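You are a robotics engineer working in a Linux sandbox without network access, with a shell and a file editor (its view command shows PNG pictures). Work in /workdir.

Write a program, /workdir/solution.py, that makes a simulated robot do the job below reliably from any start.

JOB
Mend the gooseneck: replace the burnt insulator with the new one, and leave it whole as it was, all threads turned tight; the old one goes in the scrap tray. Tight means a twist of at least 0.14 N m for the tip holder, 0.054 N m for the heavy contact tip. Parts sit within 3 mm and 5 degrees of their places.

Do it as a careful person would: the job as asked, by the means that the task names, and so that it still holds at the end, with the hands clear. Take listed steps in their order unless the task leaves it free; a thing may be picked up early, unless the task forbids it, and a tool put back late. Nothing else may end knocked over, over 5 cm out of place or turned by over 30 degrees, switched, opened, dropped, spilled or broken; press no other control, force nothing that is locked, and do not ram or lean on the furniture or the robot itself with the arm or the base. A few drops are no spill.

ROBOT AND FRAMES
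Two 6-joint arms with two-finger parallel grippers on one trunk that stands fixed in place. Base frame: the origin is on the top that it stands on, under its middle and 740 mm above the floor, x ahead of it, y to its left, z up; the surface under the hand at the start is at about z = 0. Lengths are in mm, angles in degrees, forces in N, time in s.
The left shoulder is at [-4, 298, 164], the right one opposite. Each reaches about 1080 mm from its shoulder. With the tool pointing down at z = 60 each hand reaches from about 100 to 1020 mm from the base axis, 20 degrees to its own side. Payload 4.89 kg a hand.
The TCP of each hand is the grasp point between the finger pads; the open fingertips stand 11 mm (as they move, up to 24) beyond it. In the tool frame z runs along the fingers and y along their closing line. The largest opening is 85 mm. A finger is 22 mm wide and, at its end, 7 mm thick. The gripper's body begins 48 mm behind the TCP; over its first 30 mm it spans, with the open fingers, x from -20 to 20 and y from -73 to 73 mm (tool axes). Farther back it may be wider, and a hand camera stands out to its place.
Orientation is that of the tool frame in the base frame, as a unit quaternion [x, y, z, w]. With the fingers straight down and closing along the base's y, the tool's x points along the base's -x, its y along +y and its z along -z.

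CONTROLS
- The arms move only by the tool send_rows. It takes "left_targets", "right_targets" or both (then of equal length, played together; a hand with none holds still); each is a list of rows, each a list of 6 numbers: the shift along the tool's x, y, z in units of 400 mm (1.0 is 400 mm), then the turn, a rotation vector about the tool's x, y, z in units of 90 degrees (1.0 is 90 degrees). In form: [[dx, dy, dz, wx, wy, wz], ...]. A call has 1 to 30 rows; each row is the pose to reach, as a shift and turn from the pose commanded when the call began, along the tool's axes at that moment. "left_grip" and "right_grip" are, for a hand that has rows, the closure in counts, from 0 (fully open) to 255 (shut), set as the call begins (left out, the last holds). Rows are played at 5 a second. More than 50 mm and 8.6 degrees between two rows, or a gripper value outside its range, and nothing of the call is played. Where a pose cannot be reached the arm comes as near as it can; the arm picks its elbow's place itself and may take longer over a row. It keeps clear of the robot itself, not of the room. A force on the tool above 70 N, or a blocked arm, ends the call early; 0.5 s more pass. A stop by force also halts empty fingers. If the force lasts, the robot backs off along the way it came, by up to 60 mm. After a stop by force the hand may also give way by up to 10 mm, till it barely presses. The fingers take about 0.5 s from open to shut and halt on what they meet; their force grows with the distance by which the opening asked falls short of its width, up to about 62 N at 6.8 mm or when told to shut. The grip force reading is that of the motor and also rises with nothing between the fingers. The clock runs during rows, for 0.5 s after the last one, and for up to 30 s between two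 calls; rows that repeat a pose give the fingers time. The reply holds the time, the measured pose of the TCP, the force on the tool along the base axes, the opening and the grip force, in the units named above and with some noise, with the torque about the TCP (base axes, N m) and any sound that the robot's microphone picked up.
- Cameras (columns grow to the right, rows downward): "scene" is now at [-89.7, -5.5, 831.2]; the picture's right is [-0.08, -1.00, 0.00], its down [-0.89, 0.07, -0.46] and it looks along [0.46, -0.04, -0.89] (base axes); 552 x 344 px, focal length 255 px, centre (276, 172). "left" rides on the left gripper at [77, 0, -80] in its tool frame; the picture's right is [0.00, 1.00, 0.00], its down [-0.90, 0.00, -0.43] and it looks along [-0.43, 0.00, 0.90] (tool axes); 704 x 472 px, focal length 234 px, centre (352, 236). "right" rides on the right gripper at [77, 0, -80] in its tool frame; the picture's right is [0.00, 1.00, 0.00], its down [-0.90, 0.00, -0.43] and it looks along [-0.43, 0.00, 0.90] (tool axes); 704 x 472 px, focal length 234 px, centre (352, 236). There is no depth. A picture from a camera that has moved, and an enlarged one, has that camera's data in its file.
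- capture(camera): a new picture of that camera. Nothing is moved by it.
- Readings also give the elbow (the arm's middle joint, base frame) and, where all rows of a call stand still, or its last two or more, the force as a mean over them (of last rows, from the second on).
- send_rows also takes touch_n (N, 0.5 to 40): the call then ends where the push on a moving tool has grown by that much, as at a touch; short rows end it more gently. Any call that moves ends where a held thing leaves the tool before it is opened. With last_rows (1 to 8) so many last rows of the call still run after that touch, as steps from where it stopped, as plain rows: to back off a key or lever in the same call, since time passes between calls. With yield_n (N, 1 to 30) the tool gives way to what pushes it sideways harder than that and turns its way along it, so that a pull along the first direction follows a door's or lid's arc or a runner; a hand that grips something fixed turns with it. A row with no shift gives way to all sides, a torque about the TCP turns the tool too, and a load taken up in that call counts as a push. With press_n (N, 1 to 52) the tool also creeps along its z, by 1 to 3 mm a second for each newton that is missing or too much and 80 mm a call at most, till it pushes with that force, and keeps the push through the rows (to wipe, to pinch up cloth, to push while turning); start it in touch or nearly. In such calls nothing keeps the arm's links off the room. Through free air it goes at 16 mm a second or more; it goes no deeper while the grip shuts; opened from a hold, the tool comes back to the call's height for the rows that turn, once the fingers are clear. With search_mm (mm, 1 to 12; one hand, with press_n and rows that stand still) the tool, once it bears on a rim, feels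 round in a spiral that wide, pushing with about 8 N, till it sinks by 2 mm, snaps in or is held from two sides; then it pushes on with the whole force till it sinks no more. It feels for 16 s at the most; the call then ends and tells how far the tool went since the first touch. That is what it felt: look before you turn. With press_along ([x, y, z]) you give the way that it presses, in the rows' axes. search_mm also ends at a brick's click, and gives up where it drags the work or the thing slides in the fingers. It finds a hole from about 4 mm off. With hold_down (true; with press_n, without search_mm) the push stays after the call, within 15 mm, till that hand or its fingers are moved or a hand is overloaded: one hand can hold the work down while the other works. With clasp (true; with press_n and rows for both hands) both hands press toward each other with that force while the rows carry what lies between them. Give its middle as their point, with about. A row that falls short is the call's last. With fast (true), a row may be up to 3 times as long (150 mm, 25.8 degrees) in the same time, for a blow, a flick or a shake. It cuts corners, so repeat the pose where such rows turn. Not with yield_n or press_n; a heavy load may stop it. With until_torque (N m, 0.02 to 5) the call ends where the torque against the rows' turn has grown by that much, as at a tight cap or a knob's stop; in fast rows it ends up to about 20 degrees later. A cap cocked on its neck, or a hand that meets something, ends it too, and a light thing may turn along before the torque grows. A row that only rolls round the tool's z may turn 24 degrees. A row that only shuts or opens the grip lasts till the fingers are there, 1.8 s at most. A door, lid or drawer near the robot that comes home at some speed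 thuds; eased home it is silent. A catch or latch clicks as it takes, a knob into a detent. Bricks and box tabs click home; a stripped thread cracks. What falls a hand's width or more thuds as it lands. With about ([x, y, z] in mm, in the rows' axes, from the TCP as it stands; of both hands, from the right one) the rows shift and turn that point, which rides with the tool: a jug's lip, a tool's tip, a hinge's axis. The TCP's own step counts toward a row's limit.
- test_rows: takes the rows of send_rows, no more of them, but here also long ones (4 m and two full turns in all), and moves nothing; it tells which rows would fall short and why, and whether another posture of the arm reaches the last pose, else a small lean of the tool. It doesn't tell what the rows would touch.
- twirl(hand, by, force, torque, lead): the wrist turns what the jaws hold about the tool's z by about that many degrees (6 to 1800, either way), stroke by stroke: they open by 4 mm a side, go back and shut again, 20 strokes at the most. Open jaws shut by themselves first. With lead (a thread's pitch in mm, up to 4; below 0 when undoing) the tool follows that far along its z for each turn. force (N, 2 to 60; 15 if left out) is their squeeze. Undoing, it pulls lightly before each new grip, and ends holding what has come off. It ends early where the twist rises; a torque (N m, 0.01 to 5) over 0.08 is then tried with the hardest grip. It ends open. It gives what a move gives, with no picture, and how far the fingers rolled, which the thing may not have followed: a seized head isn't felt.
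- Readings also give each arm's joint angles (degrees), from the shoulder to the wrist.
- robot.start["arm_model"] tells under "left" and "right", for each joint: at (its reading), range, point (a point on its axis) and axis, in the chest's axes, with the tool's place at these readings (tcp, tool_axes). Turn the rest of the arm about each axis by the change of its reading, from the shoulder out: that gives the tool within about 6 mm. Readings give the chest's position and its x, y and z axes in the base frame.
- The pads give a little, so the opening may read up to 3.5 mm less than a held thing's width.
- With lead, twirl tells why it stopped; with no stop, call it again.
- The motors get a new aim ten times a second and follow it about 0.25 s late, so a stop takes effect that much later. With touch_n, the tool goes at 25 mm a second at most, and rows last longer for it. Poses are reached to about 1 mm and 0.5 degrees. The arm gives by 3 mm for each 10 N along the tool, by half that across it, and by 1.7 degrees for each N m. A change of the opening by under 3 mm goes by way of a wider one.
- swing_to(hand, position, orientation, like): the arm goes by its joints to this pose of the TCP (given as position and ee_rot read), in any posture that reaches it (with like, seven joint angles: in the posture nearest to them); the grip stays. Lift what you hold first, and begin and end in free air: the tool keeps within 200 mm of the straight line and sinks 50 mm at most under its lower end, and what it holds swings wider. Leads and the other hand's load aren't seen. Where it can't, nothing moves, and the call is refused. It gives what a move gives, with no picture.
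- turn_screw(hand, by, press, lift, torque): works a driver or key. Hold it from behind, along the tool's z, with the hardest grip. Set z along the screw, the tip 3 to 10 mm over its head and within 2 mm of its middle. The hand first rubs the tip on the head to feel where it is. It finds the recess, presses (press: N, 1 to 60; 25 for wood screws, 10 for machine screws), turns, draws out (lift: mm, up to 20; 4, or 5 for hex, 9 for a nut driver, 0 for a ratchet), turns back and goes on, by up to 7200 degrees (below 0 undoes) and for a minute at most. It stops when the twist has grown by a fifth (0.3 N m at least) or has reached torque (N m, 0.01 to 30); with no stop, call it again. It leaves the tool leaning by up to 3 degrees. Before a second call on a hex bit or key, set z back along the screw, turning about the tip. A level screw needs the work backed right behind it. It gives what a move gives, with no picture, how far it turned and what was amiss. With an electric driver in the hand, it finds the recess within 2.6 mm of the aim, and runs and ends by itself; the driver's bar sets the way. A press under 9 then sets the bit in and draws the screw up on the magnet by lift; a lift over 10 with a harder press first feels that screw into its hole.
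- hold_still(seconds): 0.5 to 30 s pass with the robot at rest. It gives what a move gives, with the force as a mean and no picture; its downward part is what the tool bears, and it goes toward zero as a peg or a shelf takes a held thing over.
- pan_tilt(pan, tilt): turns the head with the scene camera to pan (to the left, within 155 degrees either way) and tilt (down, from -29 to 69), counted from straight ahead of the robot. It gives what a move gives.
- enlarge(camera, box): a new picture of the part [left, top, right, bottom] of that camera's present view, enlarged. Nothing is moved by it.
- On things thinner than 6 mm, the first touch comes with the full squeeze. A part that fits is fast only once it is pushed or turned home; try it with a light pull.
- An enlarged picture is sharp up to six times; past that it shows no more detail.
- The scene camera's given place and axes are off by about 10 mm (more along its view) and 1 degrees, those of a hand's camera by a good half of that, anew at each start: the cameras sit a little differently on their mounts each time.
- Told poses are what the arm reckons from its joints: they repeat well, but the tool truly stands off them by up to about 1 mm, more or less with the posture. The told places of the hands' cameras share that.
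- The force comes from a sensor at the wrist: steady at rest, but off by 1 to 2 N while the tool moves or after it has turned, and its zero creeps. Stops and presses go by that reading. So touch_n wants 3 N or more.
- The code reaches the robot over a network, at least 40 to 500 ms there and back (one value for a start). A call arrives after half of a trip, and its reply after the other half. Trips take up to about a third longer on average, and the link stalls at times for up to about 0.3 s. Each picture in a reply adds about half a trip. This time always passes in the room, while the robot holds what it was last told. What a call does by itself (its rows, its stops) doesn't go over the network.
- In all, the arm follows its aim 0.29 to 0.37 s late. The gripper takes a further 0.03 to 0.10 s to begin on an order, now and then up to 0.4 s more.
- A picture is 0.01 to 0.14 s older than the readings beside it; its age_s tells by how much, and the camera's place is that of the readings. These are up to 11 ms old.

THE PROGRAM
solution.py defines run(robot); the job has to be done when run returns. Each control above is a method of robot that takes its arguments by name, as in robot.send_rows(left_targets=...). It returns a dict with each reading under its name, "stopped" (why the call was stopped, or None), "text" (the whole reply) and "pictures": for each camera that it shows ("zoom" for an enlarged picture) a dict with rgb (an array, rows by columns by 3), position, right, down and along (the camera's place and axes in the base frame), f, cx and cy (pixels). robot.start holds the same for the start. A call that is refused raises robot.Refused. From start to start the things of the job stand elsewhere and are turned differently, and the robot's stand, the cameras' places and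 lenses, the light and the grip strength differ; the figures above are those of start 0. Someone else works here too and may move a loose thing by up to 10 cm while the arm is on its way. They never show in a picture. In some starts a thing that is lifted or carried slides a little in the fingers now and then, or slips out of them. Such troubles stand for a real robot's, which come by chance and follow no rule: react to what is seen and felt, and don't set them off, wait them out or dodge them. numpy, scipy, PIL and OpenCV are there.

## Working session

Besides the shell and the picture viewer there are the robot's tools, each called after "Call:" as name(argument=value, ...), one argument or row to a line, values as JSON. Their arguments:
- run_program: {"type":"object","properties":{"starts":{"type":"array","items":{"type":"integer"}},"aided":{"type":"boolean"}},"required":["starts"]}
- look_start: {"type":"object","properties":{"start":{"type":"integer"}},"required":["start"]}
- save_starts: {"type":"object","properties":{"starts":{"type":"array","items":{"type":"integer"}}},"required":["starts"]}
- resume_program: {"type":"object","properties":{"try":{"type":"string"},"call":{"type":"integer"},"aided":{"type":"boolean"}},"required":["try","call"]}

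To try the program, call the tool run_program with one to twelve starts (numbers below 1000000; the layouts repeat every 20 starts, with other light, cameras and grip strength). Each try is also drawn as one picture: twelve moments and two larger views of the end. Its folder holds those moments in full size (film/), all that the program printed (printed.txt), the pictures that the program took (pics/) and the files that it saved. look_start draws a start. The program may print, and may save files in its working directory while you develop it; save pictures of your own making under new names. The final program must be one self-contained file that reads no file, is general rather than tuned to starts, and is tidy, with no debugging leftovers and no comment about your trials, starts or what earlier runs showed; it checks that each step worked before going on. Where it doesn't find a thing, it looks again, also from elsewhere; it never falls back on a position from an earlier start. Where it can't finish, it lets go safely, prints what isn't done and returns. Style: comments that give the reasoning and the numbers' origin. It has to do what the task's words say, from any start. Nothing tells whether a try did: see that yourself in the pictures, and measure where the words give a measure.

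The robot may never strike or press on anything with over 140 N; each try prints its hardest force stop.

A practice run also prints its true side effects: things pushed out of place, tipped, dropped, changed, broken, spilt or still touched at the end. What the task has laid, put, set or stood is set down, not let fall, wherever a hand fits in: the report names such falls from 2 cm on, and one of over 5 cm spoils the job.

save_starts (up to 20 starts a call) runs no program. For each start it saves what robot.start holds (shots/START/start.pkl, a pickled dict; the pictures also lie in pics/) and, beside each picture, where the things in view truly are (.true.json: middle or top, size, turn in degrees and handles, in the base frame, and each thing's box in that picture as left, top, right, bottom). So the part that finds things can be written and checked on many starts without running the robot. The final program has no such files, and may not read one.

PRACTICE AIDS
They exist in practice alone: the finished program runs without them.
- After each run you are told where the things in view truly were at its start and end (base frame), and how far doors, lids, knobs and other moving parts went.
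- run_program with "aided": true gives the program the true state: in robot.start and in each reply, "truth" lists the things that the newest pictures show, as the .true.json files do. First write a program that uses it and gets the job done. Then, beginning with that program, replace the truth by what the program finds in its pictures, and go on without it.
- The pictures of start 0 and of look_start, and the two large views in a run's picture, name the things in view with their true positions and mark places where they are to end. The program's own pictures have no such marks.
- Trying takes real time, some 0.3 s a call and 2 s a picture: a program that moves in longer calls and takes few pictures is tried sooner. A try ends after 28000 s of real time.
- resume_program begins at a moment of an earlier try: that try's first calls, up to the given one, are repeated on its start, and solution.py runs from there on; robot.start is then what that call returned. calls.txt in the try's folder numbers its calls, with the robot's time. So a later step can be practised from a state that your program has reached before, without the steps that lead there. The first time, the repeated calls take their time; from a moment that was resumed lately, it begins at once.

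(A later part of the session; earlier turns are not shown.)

View /workdir/pics/a.png

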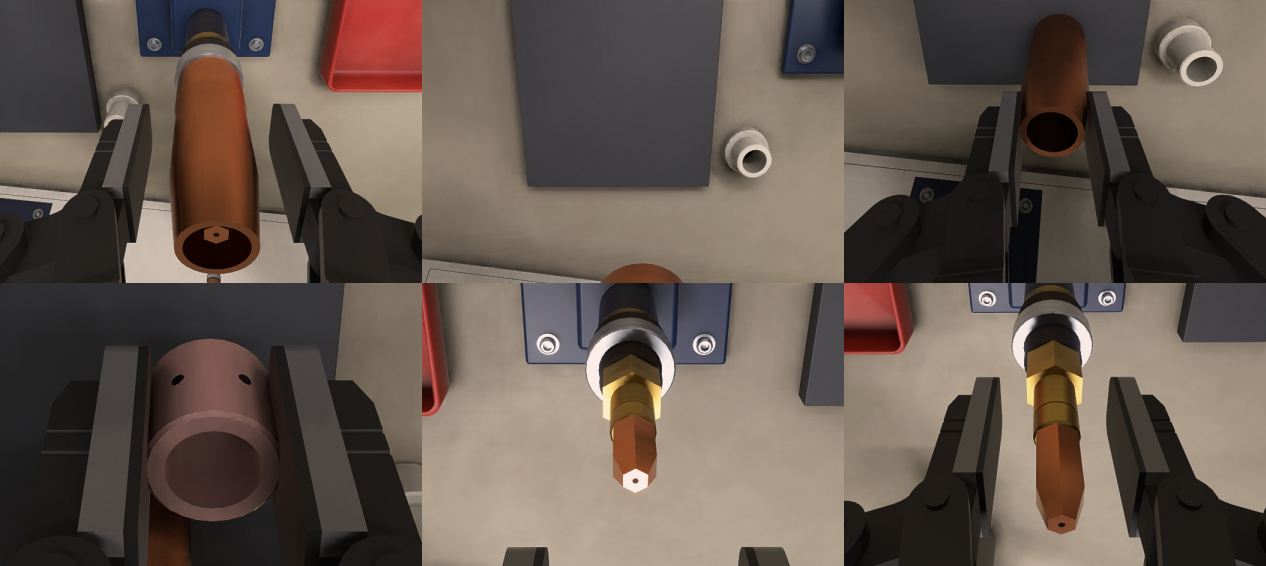

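```bash
cd /workdir && wc -l dev/src/* && cat dev/src/a_shapes.py dev/src/b_models.py
```

```text
  196 dev/src/a_shapes.py
  116 dev/src/b_models.py
  213 dev/src/c_vision.py
  121 dev/src/d_hand.py
  343 dev/src/e_bench.py
  448 dev/src/f_job.py
 1437 total
import functools
import itertools

import cv2
import numpy as np
from scipy.spatial.transform import Rotation

UP = np.array([0.0, 0.0, 1.0])
FLIP = np.diag([-1.0, 1.0, -1.0])


class Stuck(Exception):
    """The job cannot go on."""


class Setback(Exception):
    """A step went wrong in a way that a fresh look and a new attempt can mend."""


# ---------------------------------------------------------------- poses

def unit(v):
    return v / (np.linalg.norm(v, axis=-1, keepdims=True) + 1e-12)


def turn(rotvec):
    """The matrix of a rotation vector in degrees."""
    return cv2.Rodrigues(np.radians(np.asarray(rotvec, float)))[0]


def rotvec_of(matrix):
    return Rotation.from_matrix(matrix).as_rotvec(degrees=True)


def angle_between(a, b):
    return np.degrees(np.arctan2(np.linalg.norm(np.cross(a, b)), a @ b))


def swing(a, b):
    """The shortest rotation that takes direction a to direction b."""
    return turn(unit(np.cross(a, b)) * angle_between(a, b))


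def wrapped(angle, middle=0.0, period=360):
    return (angle - middle + period / 2) % period - period / 2 + middle


def pointing_down(yaw):
    """The tool's axes with the fingers straight down. At yaw 0 the camera is on the robot's side."""
    return turn(yaw * UP) @ FLIP


class Pose:
    """A frame: its origin p and its axes, the columns of R."""

    def __init__(self, p=(0, 0, 0), R=np.eye(3)):
        self.p, self.R = np.array(p, float), np.array(R, float)

    def __matmul__(self, other):
        return Pose(self.outward(other.p), self.R @ other.R)

    @property
    def axis(self):
        return self.R[:, 2]

    @property
    def tilt(self):
        return angle_between(self.axis, UP)

    def inverse(self):
        return Pose(-self.p @ self.R, self.R.T)

    def outward(self, points):
        return np.asarray(points) @ self.R.T + self.p

    def inward(self, points):
        return (np.asarray(points) - self.p) @ self.R

    def shifted(self, by):
        return Pose(self.p + by, self.R)

    def at_height(self, z):
        return Pose([self.p[0], self.p[1], z], self.R)


# ---------------------------------------------------------------- shapes

class Turned:
    """A round or six-sided piece. The profile lists (radius, z) counter-clockwise round its section;
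    a hexagon's radius is that of its corners, which lie on x, so that two flats face along y."""

    CELL, BORDER = 0.25, 6.0

    def __init__(self, colour, profile, sides=40, at=(0, 0, 0)):
        self.colour, self.sides, self.at = colour, sides, np.array(at, float)
        self.profile = profile = np.array(profile, float)
        around = np.arange(sides) * 2 * np.pi / sides
        self.loops = self.at + [np.c_[r * np.cos(around), r * np.sin(around), np.full(sides, z)] for r, z in profile]
        # Distances to the profile are tabled once, mirrored so that the axis does not count as a surface.
        self.low = np.array([-profile[:, 0].max(), profile[:, 1].min()]) - self.BORDER
        self.high = profile.max(0) + self.BORDER
        section = np.zeros(np.ceil((self.high - self.low) / self.CELL + 2).astype(int)[::-1], np.uint8)
        for side in (1, -1):
            cv2.fillPoly(section, [np.rint((profile * [side, 1] - self.low) / self.CELL).astype(np.int32)], 1)
        self.table = self.CELL * (cv2.distanceTransform(1 - section, cv2.DIST_L2, 5)
                                  - cv2.distanceTransform(section, cv2.DIST_L2, 5))

    def moved(self, by):
        return Turned(self.colour, self.profile, self.sides, self.at + by)

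    def distance(self, points):
        points = points - self.at
        x, y = np.abs(points[..., 0]), np.abs(points[..., 1])
        radius = np.maximum(x + y / 3 ** 0.5, 2 * y / 3 ** 0.5) if self.sides == 6 else np.hypot(x, y)
        r, z = np.minimum(radius, self.high[0]), np.clip(points[..., 2], self.low[1], self.high[1])
        tabled = self.table[((z - self.low[1]) / self.CELL + 0.5).astype(int),
                            ((r - self.low[0]) / self.CELL + 0.5).astype(int)]
        return tabled + np.hypot(radius - r, points[..., 2] - z)


class Box:
    """A block between two opposite corners."""

    def __init__(self, colour, a, b):
        self.colour, self.low, self.high = colour, np.minimum(a, b).astype(float), np.maximum(a, b).astype(float)
        middle, half = (self.low + self.high)[:2] / 2, (self.high - self.low)[:2] / 2
        corners = half * [[1, 1], [-1, 1], [-1, -1], [1, -1]]
        self.loops = np.array([np.c_[middle + scale * corners, np.full(4, z)] for scale, z in
                               ((0, self.low[2]), (1, self.low[2]), (1, self.high[2]), (0, self.high[2]))])

    def distance(self, points):
        beyond = np.maximum(self.low - points, points - self.high)
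        return np.linalg.norm(np.maximum(beyond, 0), axis=-1) + np.minimum(beyond.max(-1), 0)

    def skin(self, step):
        """Points on the surface, at most step apart."""
        lines = [np.linspace(a, b, int(np.ceil((b - a) / step)) + 1) for a, b in zip(self.low, self.high)]
        points = np.stack(np.meshgrid(*lines), -1).reshape(-1, 3)
        return points[self.distance(points) > -1e-6]


class Shape:
    """Pieces that move as one, with sample points on all edges of their facets."""

    def __init__(self, *pieces, step=1.6):
        self.pieces = pieces
        samples = []
        for number, piece in enumerate(pieces):
            here = piece.loops
            beside, above = np.roll(here, -1, 1), np.roll(here, -1, 0)
            facet = unit(np.cross(np.roll(above, -1, 1) - here, above - beside))
            for ends, neighbour in ((beside, np.roll(facet, 1, 0)), (above, np.roll(facet, 1, 1))):
                for a, b, m, n in zip(*(v.reshape(-1, 3) for v in (here, ends, facet, neighbour))):
                    length = np.linalg.norm(b - a)
                    if length > 0.01 and m @ m > 0.5 and n @ n > 0.5:
                        count = max(1, round(length / step))
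                        samples += [np.r_[a + (b - a) * (k + 0.5) / count, unit(b - a), m, n, length / count, number]
                                    for k in range(count)]
        samples = np.array(samples)
        self.points, self.tangents, self.normals, self.neighbours = np.hsplit(samples[:, :12], 4)
        self.lengths, self.owners = samples[:, 12], samples[:, 13].astype(int)
        # Facets that meet at over 30 degrees are lit differently enough to show a line.
        self.crease = (self.normals * self.neighbours).sum(1) < np.cos(np.radians(30))
        self.middle = (self.points.min(0) + self.points.max(0)) / 2
        self.radius = np.linalg.norm(self.points - self.middle, axis=1).max()
        self.height = self.points[:, 2].max()

    def distance(self, points):
        return np.min([piece.distance(points) for piece in self.pieces], axis=0)

    def resting(self, R, spot):
        """The pose with these axes that has the middle over the spot and the lowest point at its height."""
        middle = R @ self.middle
        return Pose(spot - [middle[0], middle[1], (self.points @ R[2]).min()], R)

    def seen_from(self, eye):
        """The samples that show as lines from there, and a thinned set of those that show plain surface."""
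        sight = eye - self.points
        one, other = (sight * self.normals).sum(1) > 0, (sight * self.neighbours).sum(1) > 0
        lines = np.flatnonzero((one != other) | (self.crease & one))
        plain = np.flatnonzero(one & other)
        plain = plain[::max(1, len(plain) // 70)]
        both = np.r_[lines, plain]
        starts, rays = self.points[both], unit(sight[both]) + 1e-9
        free = np.ones(len(both), bool)
        for piece in self.pieces:
            # Each sight line is probed only where it crosses the piece's bounding box.
            bounds = np.array([piece.loops.min((0, 1)), piece.loops.max((0, 1))])
            crossings = (bounds[:, None] - starts) / rays
            enter, leave = np.maximum(crossings.min(0).max(1), 0), crossings.max(0).min(1)
            near = np.flatnonzero(free & (leave > enter + 0.8))
            probes = starts[near] + rays[near] * np.linspace(enter[near], leave[near], 22)[1:-1, :, None]
            free[near] = piece.distance(probes).min(0) > -0.4
        return lines[free[:len(lines)]], plain[free[len(lines):]]


# ---------------------------------------------------------------- the gooseneck and its surroundings
# All sizes are the things' own, in mm, measured in close pictures to about 0.2 mm.

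# Ranges of log(red / green), log(blue / green) and log(green), each less the bench's value, which takes
# out the camera's exposure and colour cast. They span a material's lit and shaded sides.
COLOURS = {
    "blue": ((-0.35, -0.10), (0.28, 0.60), (-1.5, -0.4)),
    "dark": ((-0.13, -0.03), (0.11, 0.22), (-1.5, -0.5)),
    "red": ((0.62, 1.40), (-0.05, 0.12), (-2.2, -0.2)),
    "brass": ((0.10, 0.32), (-1.10, -0.25), (-2.5, 0.0)),
    "copper": ((0.25, 0.65), (-0.50, -0.10), (-2.7, 0.0)),
    "pink": ((0.13, 0.33), (-0.01, 0.11), (-1.6, 0.15)),
    "steel": ((-0.10, 0.00), (0.04, 0.19), (-1.4, 0.2)),
    "white": ((-0.04, 0.03), (0.00, 0.08), (-1.0, 0.45)),
    "burnt": ((0.00, 0.60), (-0.03, 0.11), (-3.0, -0.95)),
}


def sleeve(colour, bore, *steps):
    """A tube made of (radius, top) steps, each with a 0.7 mm chamfer on its upper edge."""
    profile, z = [(bore, 0)], 0
    for radius, top in steps:
        profile += [(radius, z), (radius, top - 0.7), (radius - 0.7, top)]
        z = top
    return Turned(colour, profile + [(bore, z)])


def rod(colour, *outline, sides=40):
    return Turned(colour, [(0, outline[0][1]), *outline, (0, outline[-1][1])], sides)


class Part:
    """A loose part. Its frame has the origin in the middle of its foot and z along its axis.

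    seat: the height of its foot on the neck.   width: the jaws' opening on it.
    bite: how far over the foot the fingertips end when they come along the axis.
    waist: the same when they come from the side, where the pads' 22 mm have to miss a wider foot.
    lying: the tilt of its axis when it lies on its side."""

    def __init__(self, name, pieces, seat, width, bite, waist, lying, reversible=False):
        self.name, self.shape, self.seat, self.width = name, Shape(*pieces), seat, width
        self.bite, self.waist, self.lying, self.reversible = bite, waist, lying, reversible
        self.six_sided = pieces[0].sides == 6
        self.girth = 2 * np.hypot(*self.shape.points[:, :2].T).max()
        self.waist_width = 2 * pieces[1].profile[:, 0].max() if self.six_sided else width
        self.top = seat + self.shape.height


NEW, BURNT = (Part(name, [sleeve(colour, 7.35, (14.0, 10.8), (10.5, 31.6))], 85.1, 20.8, 14.0, 22.5, 100)
              for name, colour in (("new insulator", "white"), ("burnt insulator", "burnt")))
RING = Part("seat ring", [sleeve("steel", 10.85, (15.6, 9.6))], 96.2, 30.9, 1.5, 10.5, 90, reversible=True)
# The contact tip stays in its holder: the diffuser's 13.9 mm bore passes over the tip's 13.1 mm corners.
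HOLDER = Part("tip holder", [rod("brass", (10.3, 0), (10.3, 13.9), sides=6),
                             rod("brass", (6.6, 13.9), (6.6, 33.2), (6.0, 33.8)),
                             rod("copper", (6.55, 33.8), (6.55, 50.9), (3.6, 58.0), sides=6)],
              116.7, 17.6, 2.5, 25.5, 95)
DIFFUSER = Part("gas diffuser", [sleeve("pink", 6.95, (10.1, 18.6))], 130.9, 20.0, 2.5, 10.5, 90, reversible=True)
NOZZLE = Part("nozzle", [Turned("copper", [(11.3, 0), (14, 0), (14, 36), (13.2, 54), (10.6, 72.1), (8.45, 72.1),
                                           (11.3, 46)])], 106.0, 28.0, 20.5, 28.0, 90)
TIP_WIDTH, TIP_BITE = 11.3, 36.0

# The stand, in a frame on the bench under the neck's axis.
PLATE = Box("blue", (-39.4, -49.6, 0), (39.4, 49.6, 7.8))
BLOCK = Box("blue", (-18.7, -21.3, 7.8), (18.7, 21.3, 40.7))
SCREWS = [rod("steel", (5.5, 7.8), (5.5, 9.4), (4.1, 9.4), (4.1, 13.0), sides=20).moved((x, y, 0))
          for x in (-28.1, 28.1) for y in (-38.1, 38.1)]
STUD_TOP = 125.6
POST = [rod("blue", (12.1, 40.7), (12.1, 78)), rod("brass", (12.6, 78), (12.6, 85)),
        rod("brass", (7.05, 85), (7.05, 116), (6.05, 117)), rod("brass", (4.9, 117), (4.9, 124.7), (4.0, STUD_TOP))]
FOOT = Shape(PLATE, BLOCK, *SCREWS)
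BOARD = Shape(Box("dark", (-85, -60, 0), (85, 60, 13)), step=4)
TRAY = Shape(Box("red", (-60, -50, 0), (60, 50, 4)),
             *(Box("red", (x * side, y * side, 4), (60 * side, 50 * side, 25))
               for x, y in ((-60, 47), (57, -50)) for side in (1, -1)), step=4)


@functools.lru_cache(maxsize=None)
def gooseneck(*parts):
    """The stand with these parts on their seats."""
    fitted = [piece.moved(part.seat * UP) for part in parts for piece in part.shape.pieces]
    return Shape(*FOOT.pieces, *POST, *fitted)


# ---------------------------------------------------------------- the gripper

# The camera's place on the tool, as the robot's data give it; how it truly sits is measured at each start.
CAMERA_MOUNT = Pose([77, 0, -79.4], np.array([[0, 1, 0], [-0.90283, 0, -0.43], [-0.43, 0, 0.90283]]).T)


def fingertip(opening):
    """How far the fingertips stand beyond the TCP: they swing on 57.5 mm links, from 11 mm when open to 24 mm."""
    return np.sqrt(57.5 ** 2 - (opening / 2 - 5.7) ** 2) - 33


def fingers(opening, grown=0.0):
    """Pad, back and knuckle of both fingers in the tool's frame."""
    tip, half = fingertip(opening) + grown, opening / 2
    return [Box("dark", (-wide - grown, side * (half + inner), tip - far),
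                (wide + grown, side * (half + outer + grown), tip - near))
            for side in (1, -1)
            for wide, inner, outer, near, far in ((11, 0, 7.5, 0, 38), (8, 7, 14, 4, 38), (14, 2, 32, 38, 60))]


# The links and body as in the robot's data, the camera round its place, and one joint of the wrist.
WRIST_BEHIND_TCP = 242
PALM = np.vstack([Box("dark", (-20, -73, -78), (20, 73, -48)).skin(7),
                  Shape(rod("dark", (38, -WRIST_BEHIND_TCP), (38, -78), sides=30), step=8).points,
                  Box("dark", (55, -25, -105), (100, 25, -58)).skin(7)])
WRIST_JOINT = Box("dark", (-55, -55, -55), (55, 55, -54)).skin(12)


@functools.lru_cache(maxsize=None)
def finger_points(*openings):
    return np.vstack([box.skin(4) for opening in openings for box in fingers(opening)])
```

```bash
cd /workdir && cat dev/src/c_vision.py dev/src/d_hand.py
```

```text
# ---------------------------------------------------------------- seeing

class View:
    """A picture with its camera. The camera's frame has x to the right, y down and z along the view."""

    BINS = 8

    def __init__(self, picture, tcp, error, bench):
        self.rgb, self.f = picture["rgb"], picture["f"]
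        self.centre = np.array([picture["cx"], picture["cy"]]) - 0.5
        self.size = np.array(self.rgb.shape[1::-1])
        # The picture's axes have more digits than the tool's; its place is taken from the TCP's reading, so
        # that what is seen and where the hand is sent share one frame.
        self.tool = Pose(tcp, np.array([picture[k] for k in ("right", "down", "along")]).T @ CAMERA_MOUNT.R.T)
        self.told = self.tool @ CAMERA_MOUNT
        self.camera = self.told @ error
        # Logarithms make contrasts independent of the exposure; the offset keeps the grain of dark areas small.
        smooth = cv2.GaussianBlur(self.rgb.astype(np.float32), (0, 0), 0.9)
        level = np.log(smooth + 40)
        gx, gy = (cv2.Sobel(level, cv2.CV_32F, *order, scale=1 / 8) for order in ((1, 0), (0, 1)))
        self.tensor = np.dstack([(gx * gx).sum(2), (gx * gy).sum(2), (gy * gy).sum(2)])
        self.grain = 3.5 * np.sqrt(np.median(self.tensor[::4, ::4, 0] + self.tensor[::4, ::4, 2])) + 0.004
        red, green, blue = np.log(smooth + 6).transpose(2, 0, 1)
        self.tint = np.dstack([red - green, blue - green, green])
        self.bench = np.median(self.tint[::4, ::4], axis=(0, 1)) if bench is None else bench
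        self.cover = np.full(self.rgb.shape[:2], np.inf, np.float32)
        self.maps = {}

    def project(self, points, camera=None):
        local = (camera or self.camera).inward(points)
        return self.centre + self.f * local[..., :2] / np.maximum(local[..., 2:], 1)

    def on_level(self, pixels, z):
        """Where the sight lines of these pixels meet the height z."""
        rays = np.c_[(np.reshape(pixels, (-1, 2)) - self.centre) / self.f, np.ones(np.size(pixels) // 2)]
        rays = rays @ self.camera.R.T
        return self.camera.p + rays * (z - self.camera.p[2]) / np.minimum(rays[:, 2:], -1e-3)

    def scale(self, point):
        """Pixels for each mm at that point."""
        return self.f / max(self.camera.inward(point)[2], 1)

    def within(self, pixels, border=2):
        return ((pixels >= border) & (pixels <= self.size - 1 - border)).all(-1)

    def index(self, pixels):
        whole = np.clip(np.rint(pixels), 0, self.size - 1).astype(int)
        return whole[..., 1], whole[..., 0]

    def hide(self, piece, pose):
        """Note that this piece covers what lies behind its middle."""
        points = pose.outward(piece.loops.reshape(-1, 3))
        depths = self.camera.inward(points)[:, 2]
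        if depths.min() > 3:
            mask = np.zeros(self.cover.shape, np.uint8)
            cv2.fillConvexPoly(mask, cv2.convexHull(np.rint(self.project(points)).astype(np.int32)), 1)
            self.cover[(mask > 0) & (self.cover > depths.mean())] = depths.mean()

    def shows(self, points):
        pixels = self.project(points)
        return self.within(pixels) & (self.camera.inward(points)[..., 2] < self.cover[self.index(pixels)])

    def edge(self, tensor, nx, ny):
        """0 to 1: how clearly a line runs across the direction (nx, ny). Grain and corners count for nothing."""
        across = tensor[..., 0] * nx * nx + 2 * tensor[..., 1] * nx * ny + tensor[..., 2] * ny * ny
        total = tensor[..., 0] + tensor[..., 2]
        return (across / (total + 1e-12)) ** 3 * across / (across + self.grain ** 2)

    def lines(self):
        """The pixels on a sharp line. The soft shadows here change by less than 0.02 a pixel."""
        return self.tensor[..., 0] + self.tensor[..., 2] > (self.grain + 0.02) ** 2

    def edge_maps(self, slack):
        """One map of lines for each direction, widened by slack pixels."""
        if slack not in self.maps:
            disc = cv2.getStructuringElement(cv2.MORPH_ELLIPSE, (2 * slack + 1,) * 2)
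            maps = [self.edge(self.tensor, float(np.cos(a)), float(np.sin(a))).astype(np.float32)
                    for a in np.arange(self.BINS) * np.pi / self.BINS]
            self.maps[slack] = np.array([cv2.GaussianBlur(cv2.dilate(m, disc), (0, 0), 0.5 * slack) for m in maps])
        return self.maps[slack]

    def colour_map(self, colour):
        """0 to 1 for each pixel: how well it fits that colour, judged against the bench's."""
        if colour not in self.maps:
            low, high = np.array(COLOURS[colour], np.float32).T
            tint = self.tint - self.bench
            beyond = np.maximum(np.maximum(low - tint, tint - high), 0) / np.float32([0.04, 0.04, 0.12])
            self.maps[colour] = np.exp(-0.5 * (beyond ** 2).sum(2))
        return self.maps[colour]


class Outline:
    """How a shape at a pose would show in a view."""

    def __init__(self, view, shape, pose):
        self.view, self.shape = view, shape
        lines, plain = shape.seen_from(pose.inward(view.camera.p))
        self.local, self.lengths = shape.points[lines], shape.lengths[lines]
        self.points = pose.outward(self.local)
        self.pixels = view.project(self.points)
        run = unit(view.project(pose.outward(self.local + 0.1 * shape.tangents[lines])) - self.pixels)
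        self.normals = run[:, ::-1] * [1, -1]
        self.surface, self.owners = pose.outward(shape.points[plain]), shape.owners[plain]
        self.scale = view.scale(pose.outward(shape.middle))

    def profiles(self, offsets):
        """The picture's contrast and line clarity along each sample's normal."""
        spots = (self.pixels[:, None] + self.normals[:, None] * offsets[:, None]).astype(np.float32)
        tensor = cv2.remap(self.view.tensor, spots[..., 0], spots[..., 1], cv2.INTER_LINEAR)
        clarity = self.view.edge(tensor, self.normals[:, :1], self.normals[:, 1:])
        return np.sqrt(tensor[..., 0] + tensor[..., 2]), clarity

    def pull(self, blur):
        """For each sample: how many pixels away the lines within about blur mm lie, and the weight of that."""
        sigma = max(blur * self.scale, 0.9)
        offsets = np.arange(-np.ceil(2.5 * sigma + 2), np.ceil(2.5 * sigma + 2) + 0.1, 1.0)
        contrast, clarity = self.profiles(offsets)
        before, here, after = contrast[:, :-2], contrast[:, 1:-1], contrast[:, 2:]
        crest = (here > before) & (here >= after)
        where = offsets[1:-1] + crest * 0.5 * (after - before) / np.maximum(2 * here - before - after, 1e-9)
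        votes = crest * clarity[:, 1:-1] * np.exp(-0.5 * (where / sigma) ** 2)
        total = votes.sum(1) + 1e-9
        weights = np.minimum(total, 1) * self.lengths * self.view.shows(self.points)
        return (votes * where).sum(1) / total, weights / sigma

    def match(self):
        """0 to 1: the share of the lines that are there, lessened if the colour is wrong or much is hidden."""
        if len(self.points) == 0:
            return 0.0
        slack = max(0.2 * self.scale, 0.6)
        clarity = self.profiles(np.linspace(-slack, slack, 5))[1].max(1)
        shown = self.lengths * self.view.shows(self.points)
        lines = clarity @ shown / max(shown.sum(), 0.6 * self.lengths.sum())
        seen = self.view.shows(self.surface)
        colour = self.colour_fit(self.view.project(self.surface))[seen]
        return float(lines * min(1.0, 0.3 + colour.sum() / max(len(colour), 1)))

    def colour_fit(self, pixels):
        fit = np.zeros(pixels.shape[:-1])
        for number, piece in enumerate(self.shape.pieces):
            own = self.owners == number
            fit[..., own] = self.view.colour_map(piece.colour)[self.view.index(pixels[..., own, :])]
        return fit

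    def slide(self, reach):
        """Slide the outline over the picture by up to reach mm. Gives the best score and its shift in pixels."""
        view = self.view
        slack = max(1, round(max(0.8, 0.03 * self.shape.radius) * self.scale))
        count = int(reach * self.scale / (1.5 * slack)) + 1
        line = np.arange(-count, count + 1) * 1.5 * slack
        shifts = np.stack(np.meshgrid(line, line), -1).reshape(-1, 1, 2)
        along = np.cumsum(self.lengths)
        some = np.searchsorted(along, (np.arange(90) + 0.5) / 90 * along[-1])
        bins = np.rint(np.arctan2(*self.normals[some].T[::-1]) / np.pi * view.BINS).astype(int) % view.BINS
        pixels = self.pixels[some] + shifts
        rows, columns = view.index(pixels)
        shown = view.within(pixels) & (view.camera.inward(self.points[some])[:, 2] < view.cover[rows, columns])
        scores = (view.edge_maps(slack)[bins, rows, columns] * shown).sum(1) / np.maximum(shown.sum(1), 0.7 * 90)
        best = np.argsort(scores)[-40:]
        colour = self.colour_fit(view.project(self.surface) + shifts[best]).sum(1) / max(len(self.surface), 1)
        scores = scores[best] * np.minimum(1.0, 0.3 + colour)
        return scores.max(), shifts[best[scores.argmax()], 0]


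SLIDING = 6


def solve(arrange, spread, blurs):
    """Adjust some numbers, from zero, until the outlines lie on the pictures' lines.

    arrange(numbers) lists (view, camera, shape, pose); spread is how far each number may plausibly
    stray; blurs are the catching distances in mm, from coarse to fine."""
    spread = np.array(spread, float)
    numbers = np.zeros(len(spread))
    for blur in blurs:
        normal, gradient = np.diag(spread ** -2), -numbers * spread ** -2
        nudged = [arrange(numbers + 0.01 * step) for step in np.eye(len(numbers))]
        for k, (view, camera, shape, pose) in enumerate(arrange(numbers)):
            view.camera = camera
            outline = Outline(view, shape, pose)
            if blur < SLIDING:
                offsets, weights = outline.pull(blur)
            else:
                score, shift = outline.slide(blur)
                offsets, weights = outline.normals @ shift, outline.lengths * score / outline.lengths.sum() * 5
            slopes = np.array([((view.project(other[k][3].outward(outline.local), other[k][1]) - outline.pixels)
                                * outline.normals).sum(1) / 0.01 for other in nudged])
            # Neighbouring samples share their errors: about 10 mm of line make one independent measurement.
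            normal += (slopes * weights / 10) @ slopes.T
            gradient += (slopes * weights / 10) @ offsets
        numbers = numbers + np.linalg.solve(normal, gradient)
    return numbers


BLURS = (1.2, 1.0, 0.8, 0.6, 0.5, 0.4, 0.3, 0.3, 0.2, 0.2, 0.15, 0.15)


def fit(views, shape, pose, spread, axes=np.eye(3), blurs=BLURS):
    """Refine a pose. spread holds three shifts (mm) and three turns (degrees) in the given axes, 0 where fixed.
    Gives the match and the pose."""
    free = np.flatnonzero(spread)
    pivot = Pose(pose.outward(shape.middle), axes)
    relative = pivot.inverse() @ pose

    def posed(numbers):
        change = np.zeros(6)
        change[free] = numbers
        return pivot @ Pose(change[:3], turn(change[3:])) @ relative

    best = posed(solve(lambda n: [(v, v.camera, shape, posed(n)) for v in views], np.array(spread)[free], blurs))
    return float(np.mean([Outline(v, shape, best).match() for v in views])), best


# ---------------------------------------------------------------- moving

# At this height of the TCP the foot of a held nozzle is 25 mm over the contact tip.
TRAVEL_Z = 245
# Steps in mm a row. The arm stops 0.3 s late, so that a touch at CREEP adds about 10 N.
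SWIFT, STEADY, CREEP = 45, 5, 2
# Twice the force sensor's error while the tool moves.
TOUCH_N = 4


class Hand:
    """One arm: aim is the pose last commanded, pose the one last measured."""

    def __init__(self, robot, side):
        self.robot, self.side = robot, side
        self.base = np.array(robot.start["arm_model"][side]["point"][0])
        self.read(robot.start)
        self.aim = self.pose

    def read(self, reply, at_rest=False):
        side = self.side
        self.pose = Pose(reply[f"{side}_position"], Rotation.from_quat(reply[f"{side}_ee_rot"]).as_matrix())
        self.opening, self.twist = reply[f"{side}_gripper_width"], reply[f"{side}_moment"][2]
        self.at_rest = at_rest

    def rest(self):
        if not self.at_rest:
            self.read(self.robot.hold_still(seconds=0.5), at_rest=True)

    def mid_yaw(self, tool):
        """The direction of the arm's plane, which passes the wrist at 133 mm. At this yaw the last joint is in
        the middle of its range of 175 degrees either way."""
        x, y, _ = tool.outward(-WRIST_BEHIND_TCP * UP) - self.base
        return np.degrees(np.arctan2(y, x) + np.arcsin(133 / max(np.hypot(x, y), 133)))

    def angles(self, tool):
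        """The tool's lean, as a rotation vector, and its yaw within the wrist's range."""
        lean = swing(-UP, tool.axis)
        return rotvec_of(lean), wrapped(rotvec_of(lean.T @ tool.R @ FLIP)[2], self.mid_yaw(tool))

    def wrist(self, tool):
        """About what the last joint reads at that pose."""
        return self.angles(tool)[1] - self.mid_yaw(tool)

    def points(self, tool, *openings):
        """Points on the gripper and the wrist, lowered by what they are to keep free beneath them."""
        centre = tool.outward(-WRIST_BEHIND_TCP * UP)
        sideways = turn(self.mid_yaw(tool) * UP)[:, 1]
        back = centre - 100 * unit(np.cross(tool.axis, sideways))
        return np.vstack([tool.outward(finger_points(*openings)) - UP, tool.outward(PALM) - 4 * UP,
                          *(WRIST_JOINT + joint for joint in (centre, back, back + 127 * sideways))])

    def route(self, start, goal, step, degrees=8.0):
        (lean, yaw), (last_lean, last_yaw) = self.angles(start), self.angles(goal)
        rotation = np.linalg.norm(last_lean - lean) + abs(last_yaw - yaw)
        count = int(np.ceil(max(np.linalg.norm(goal.p - start.p) / step, rotation / degrees, 1)))
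        return [Pose(start.p + t * (goal.p - start.p),
                     turn(lean + t * (last_lean - lean)) @ pointing_down(yaw + t * (last_yaw - yaw)))
                for t in np.arange(1, count + 1) / count]

    def rows(self, poses):
        steps = [self.aim.inverse() @ pose for pose in poses]
        return {f"{self.side}_targets": [np.r_[step.p / 400, rotvec_of(step.R) / 90].tolist() for step in steps]}

    def send(self, poses, **options):
        """Play the poses. True if a touch or twist that was asked for ended them; any other stop is a setback."""
        for first in range(0, len(poses), 30):
            some = poses[first:first + 30]
            reply = self.robot.send_rows(**self.rows(some), **options)
            self.read(reply)
            stop = reply["stopped"] or next((key for key in reply if "out of reach" in key), None)
            if not stop:
                self.aim = some[-1]
            elif "on the row's line" in stop:
                line = unit(some[-1].p - self.aim.p)
                self.aim = self.aim.shifted(line * (line @ (self.pose.p - self.aim.p)))
                return True
            else:
                self.aim = self.pose
                if "torque grew" in stop:
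                    return True
                raise Setback(stop)
        return False

    def move(self, goal, step=SWIFT, **options):
        return self.send(self.route(self.aim, goal, step), **options)

    def roll(self, degrees, rise=0.0, step=23.0, **options):
        """Turn about the upright tool's axis, counter-clockwise as seen from above."""
        count = int(np.ceil(abs(degrees) / step))
        return self.send([self.aim @ Pose(-rise * t * UP, turn(-degrees * t * UP))
                          for t in np.arange(1, count + 1) / count], **options)

    def jaws(self, opening):
        """Each mm of opening is three counts."""
        self.send([self.aim], **{f"{self.side}_grip": int(np.clip(255 - 3 * opening, 0, 255))})

    def rise(self, z=TRAVEL_Z):
        if self.aim.p[2] < z - 1:
            self.move(self.aim.at_height(z))

    def travel(self, goal, z=TRAVEL_Z):
        """Go up first, then across, to that height over the goal."""
        self.rise(z)
        self.move(goal.at_height(z))

    def approach(self, goal, heights, way=UP):
        """Come down on the goal in stages; True if something is touched. The joints' friction leaves the tool up
        to 0.8 mm off, alike from one stage to the next, so each stage allows for what the last one missed."""
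        miss = np.zeros(3)
        for height in heights:
            if self.move(goal.shifted(height * way + miss), STEADY, touch_n=TOUCH_N):
                return True
            miss = self.aim.p - self.pose.p
        return False

    def reaches(self, goal):
        poses = self.route(self.aim, goal.at_height(TRAVEL_Z), 200, 30) + [goal]
        return not any("fall short" in key for key in self.robot.test_rows(**self.rows(poses)))
```

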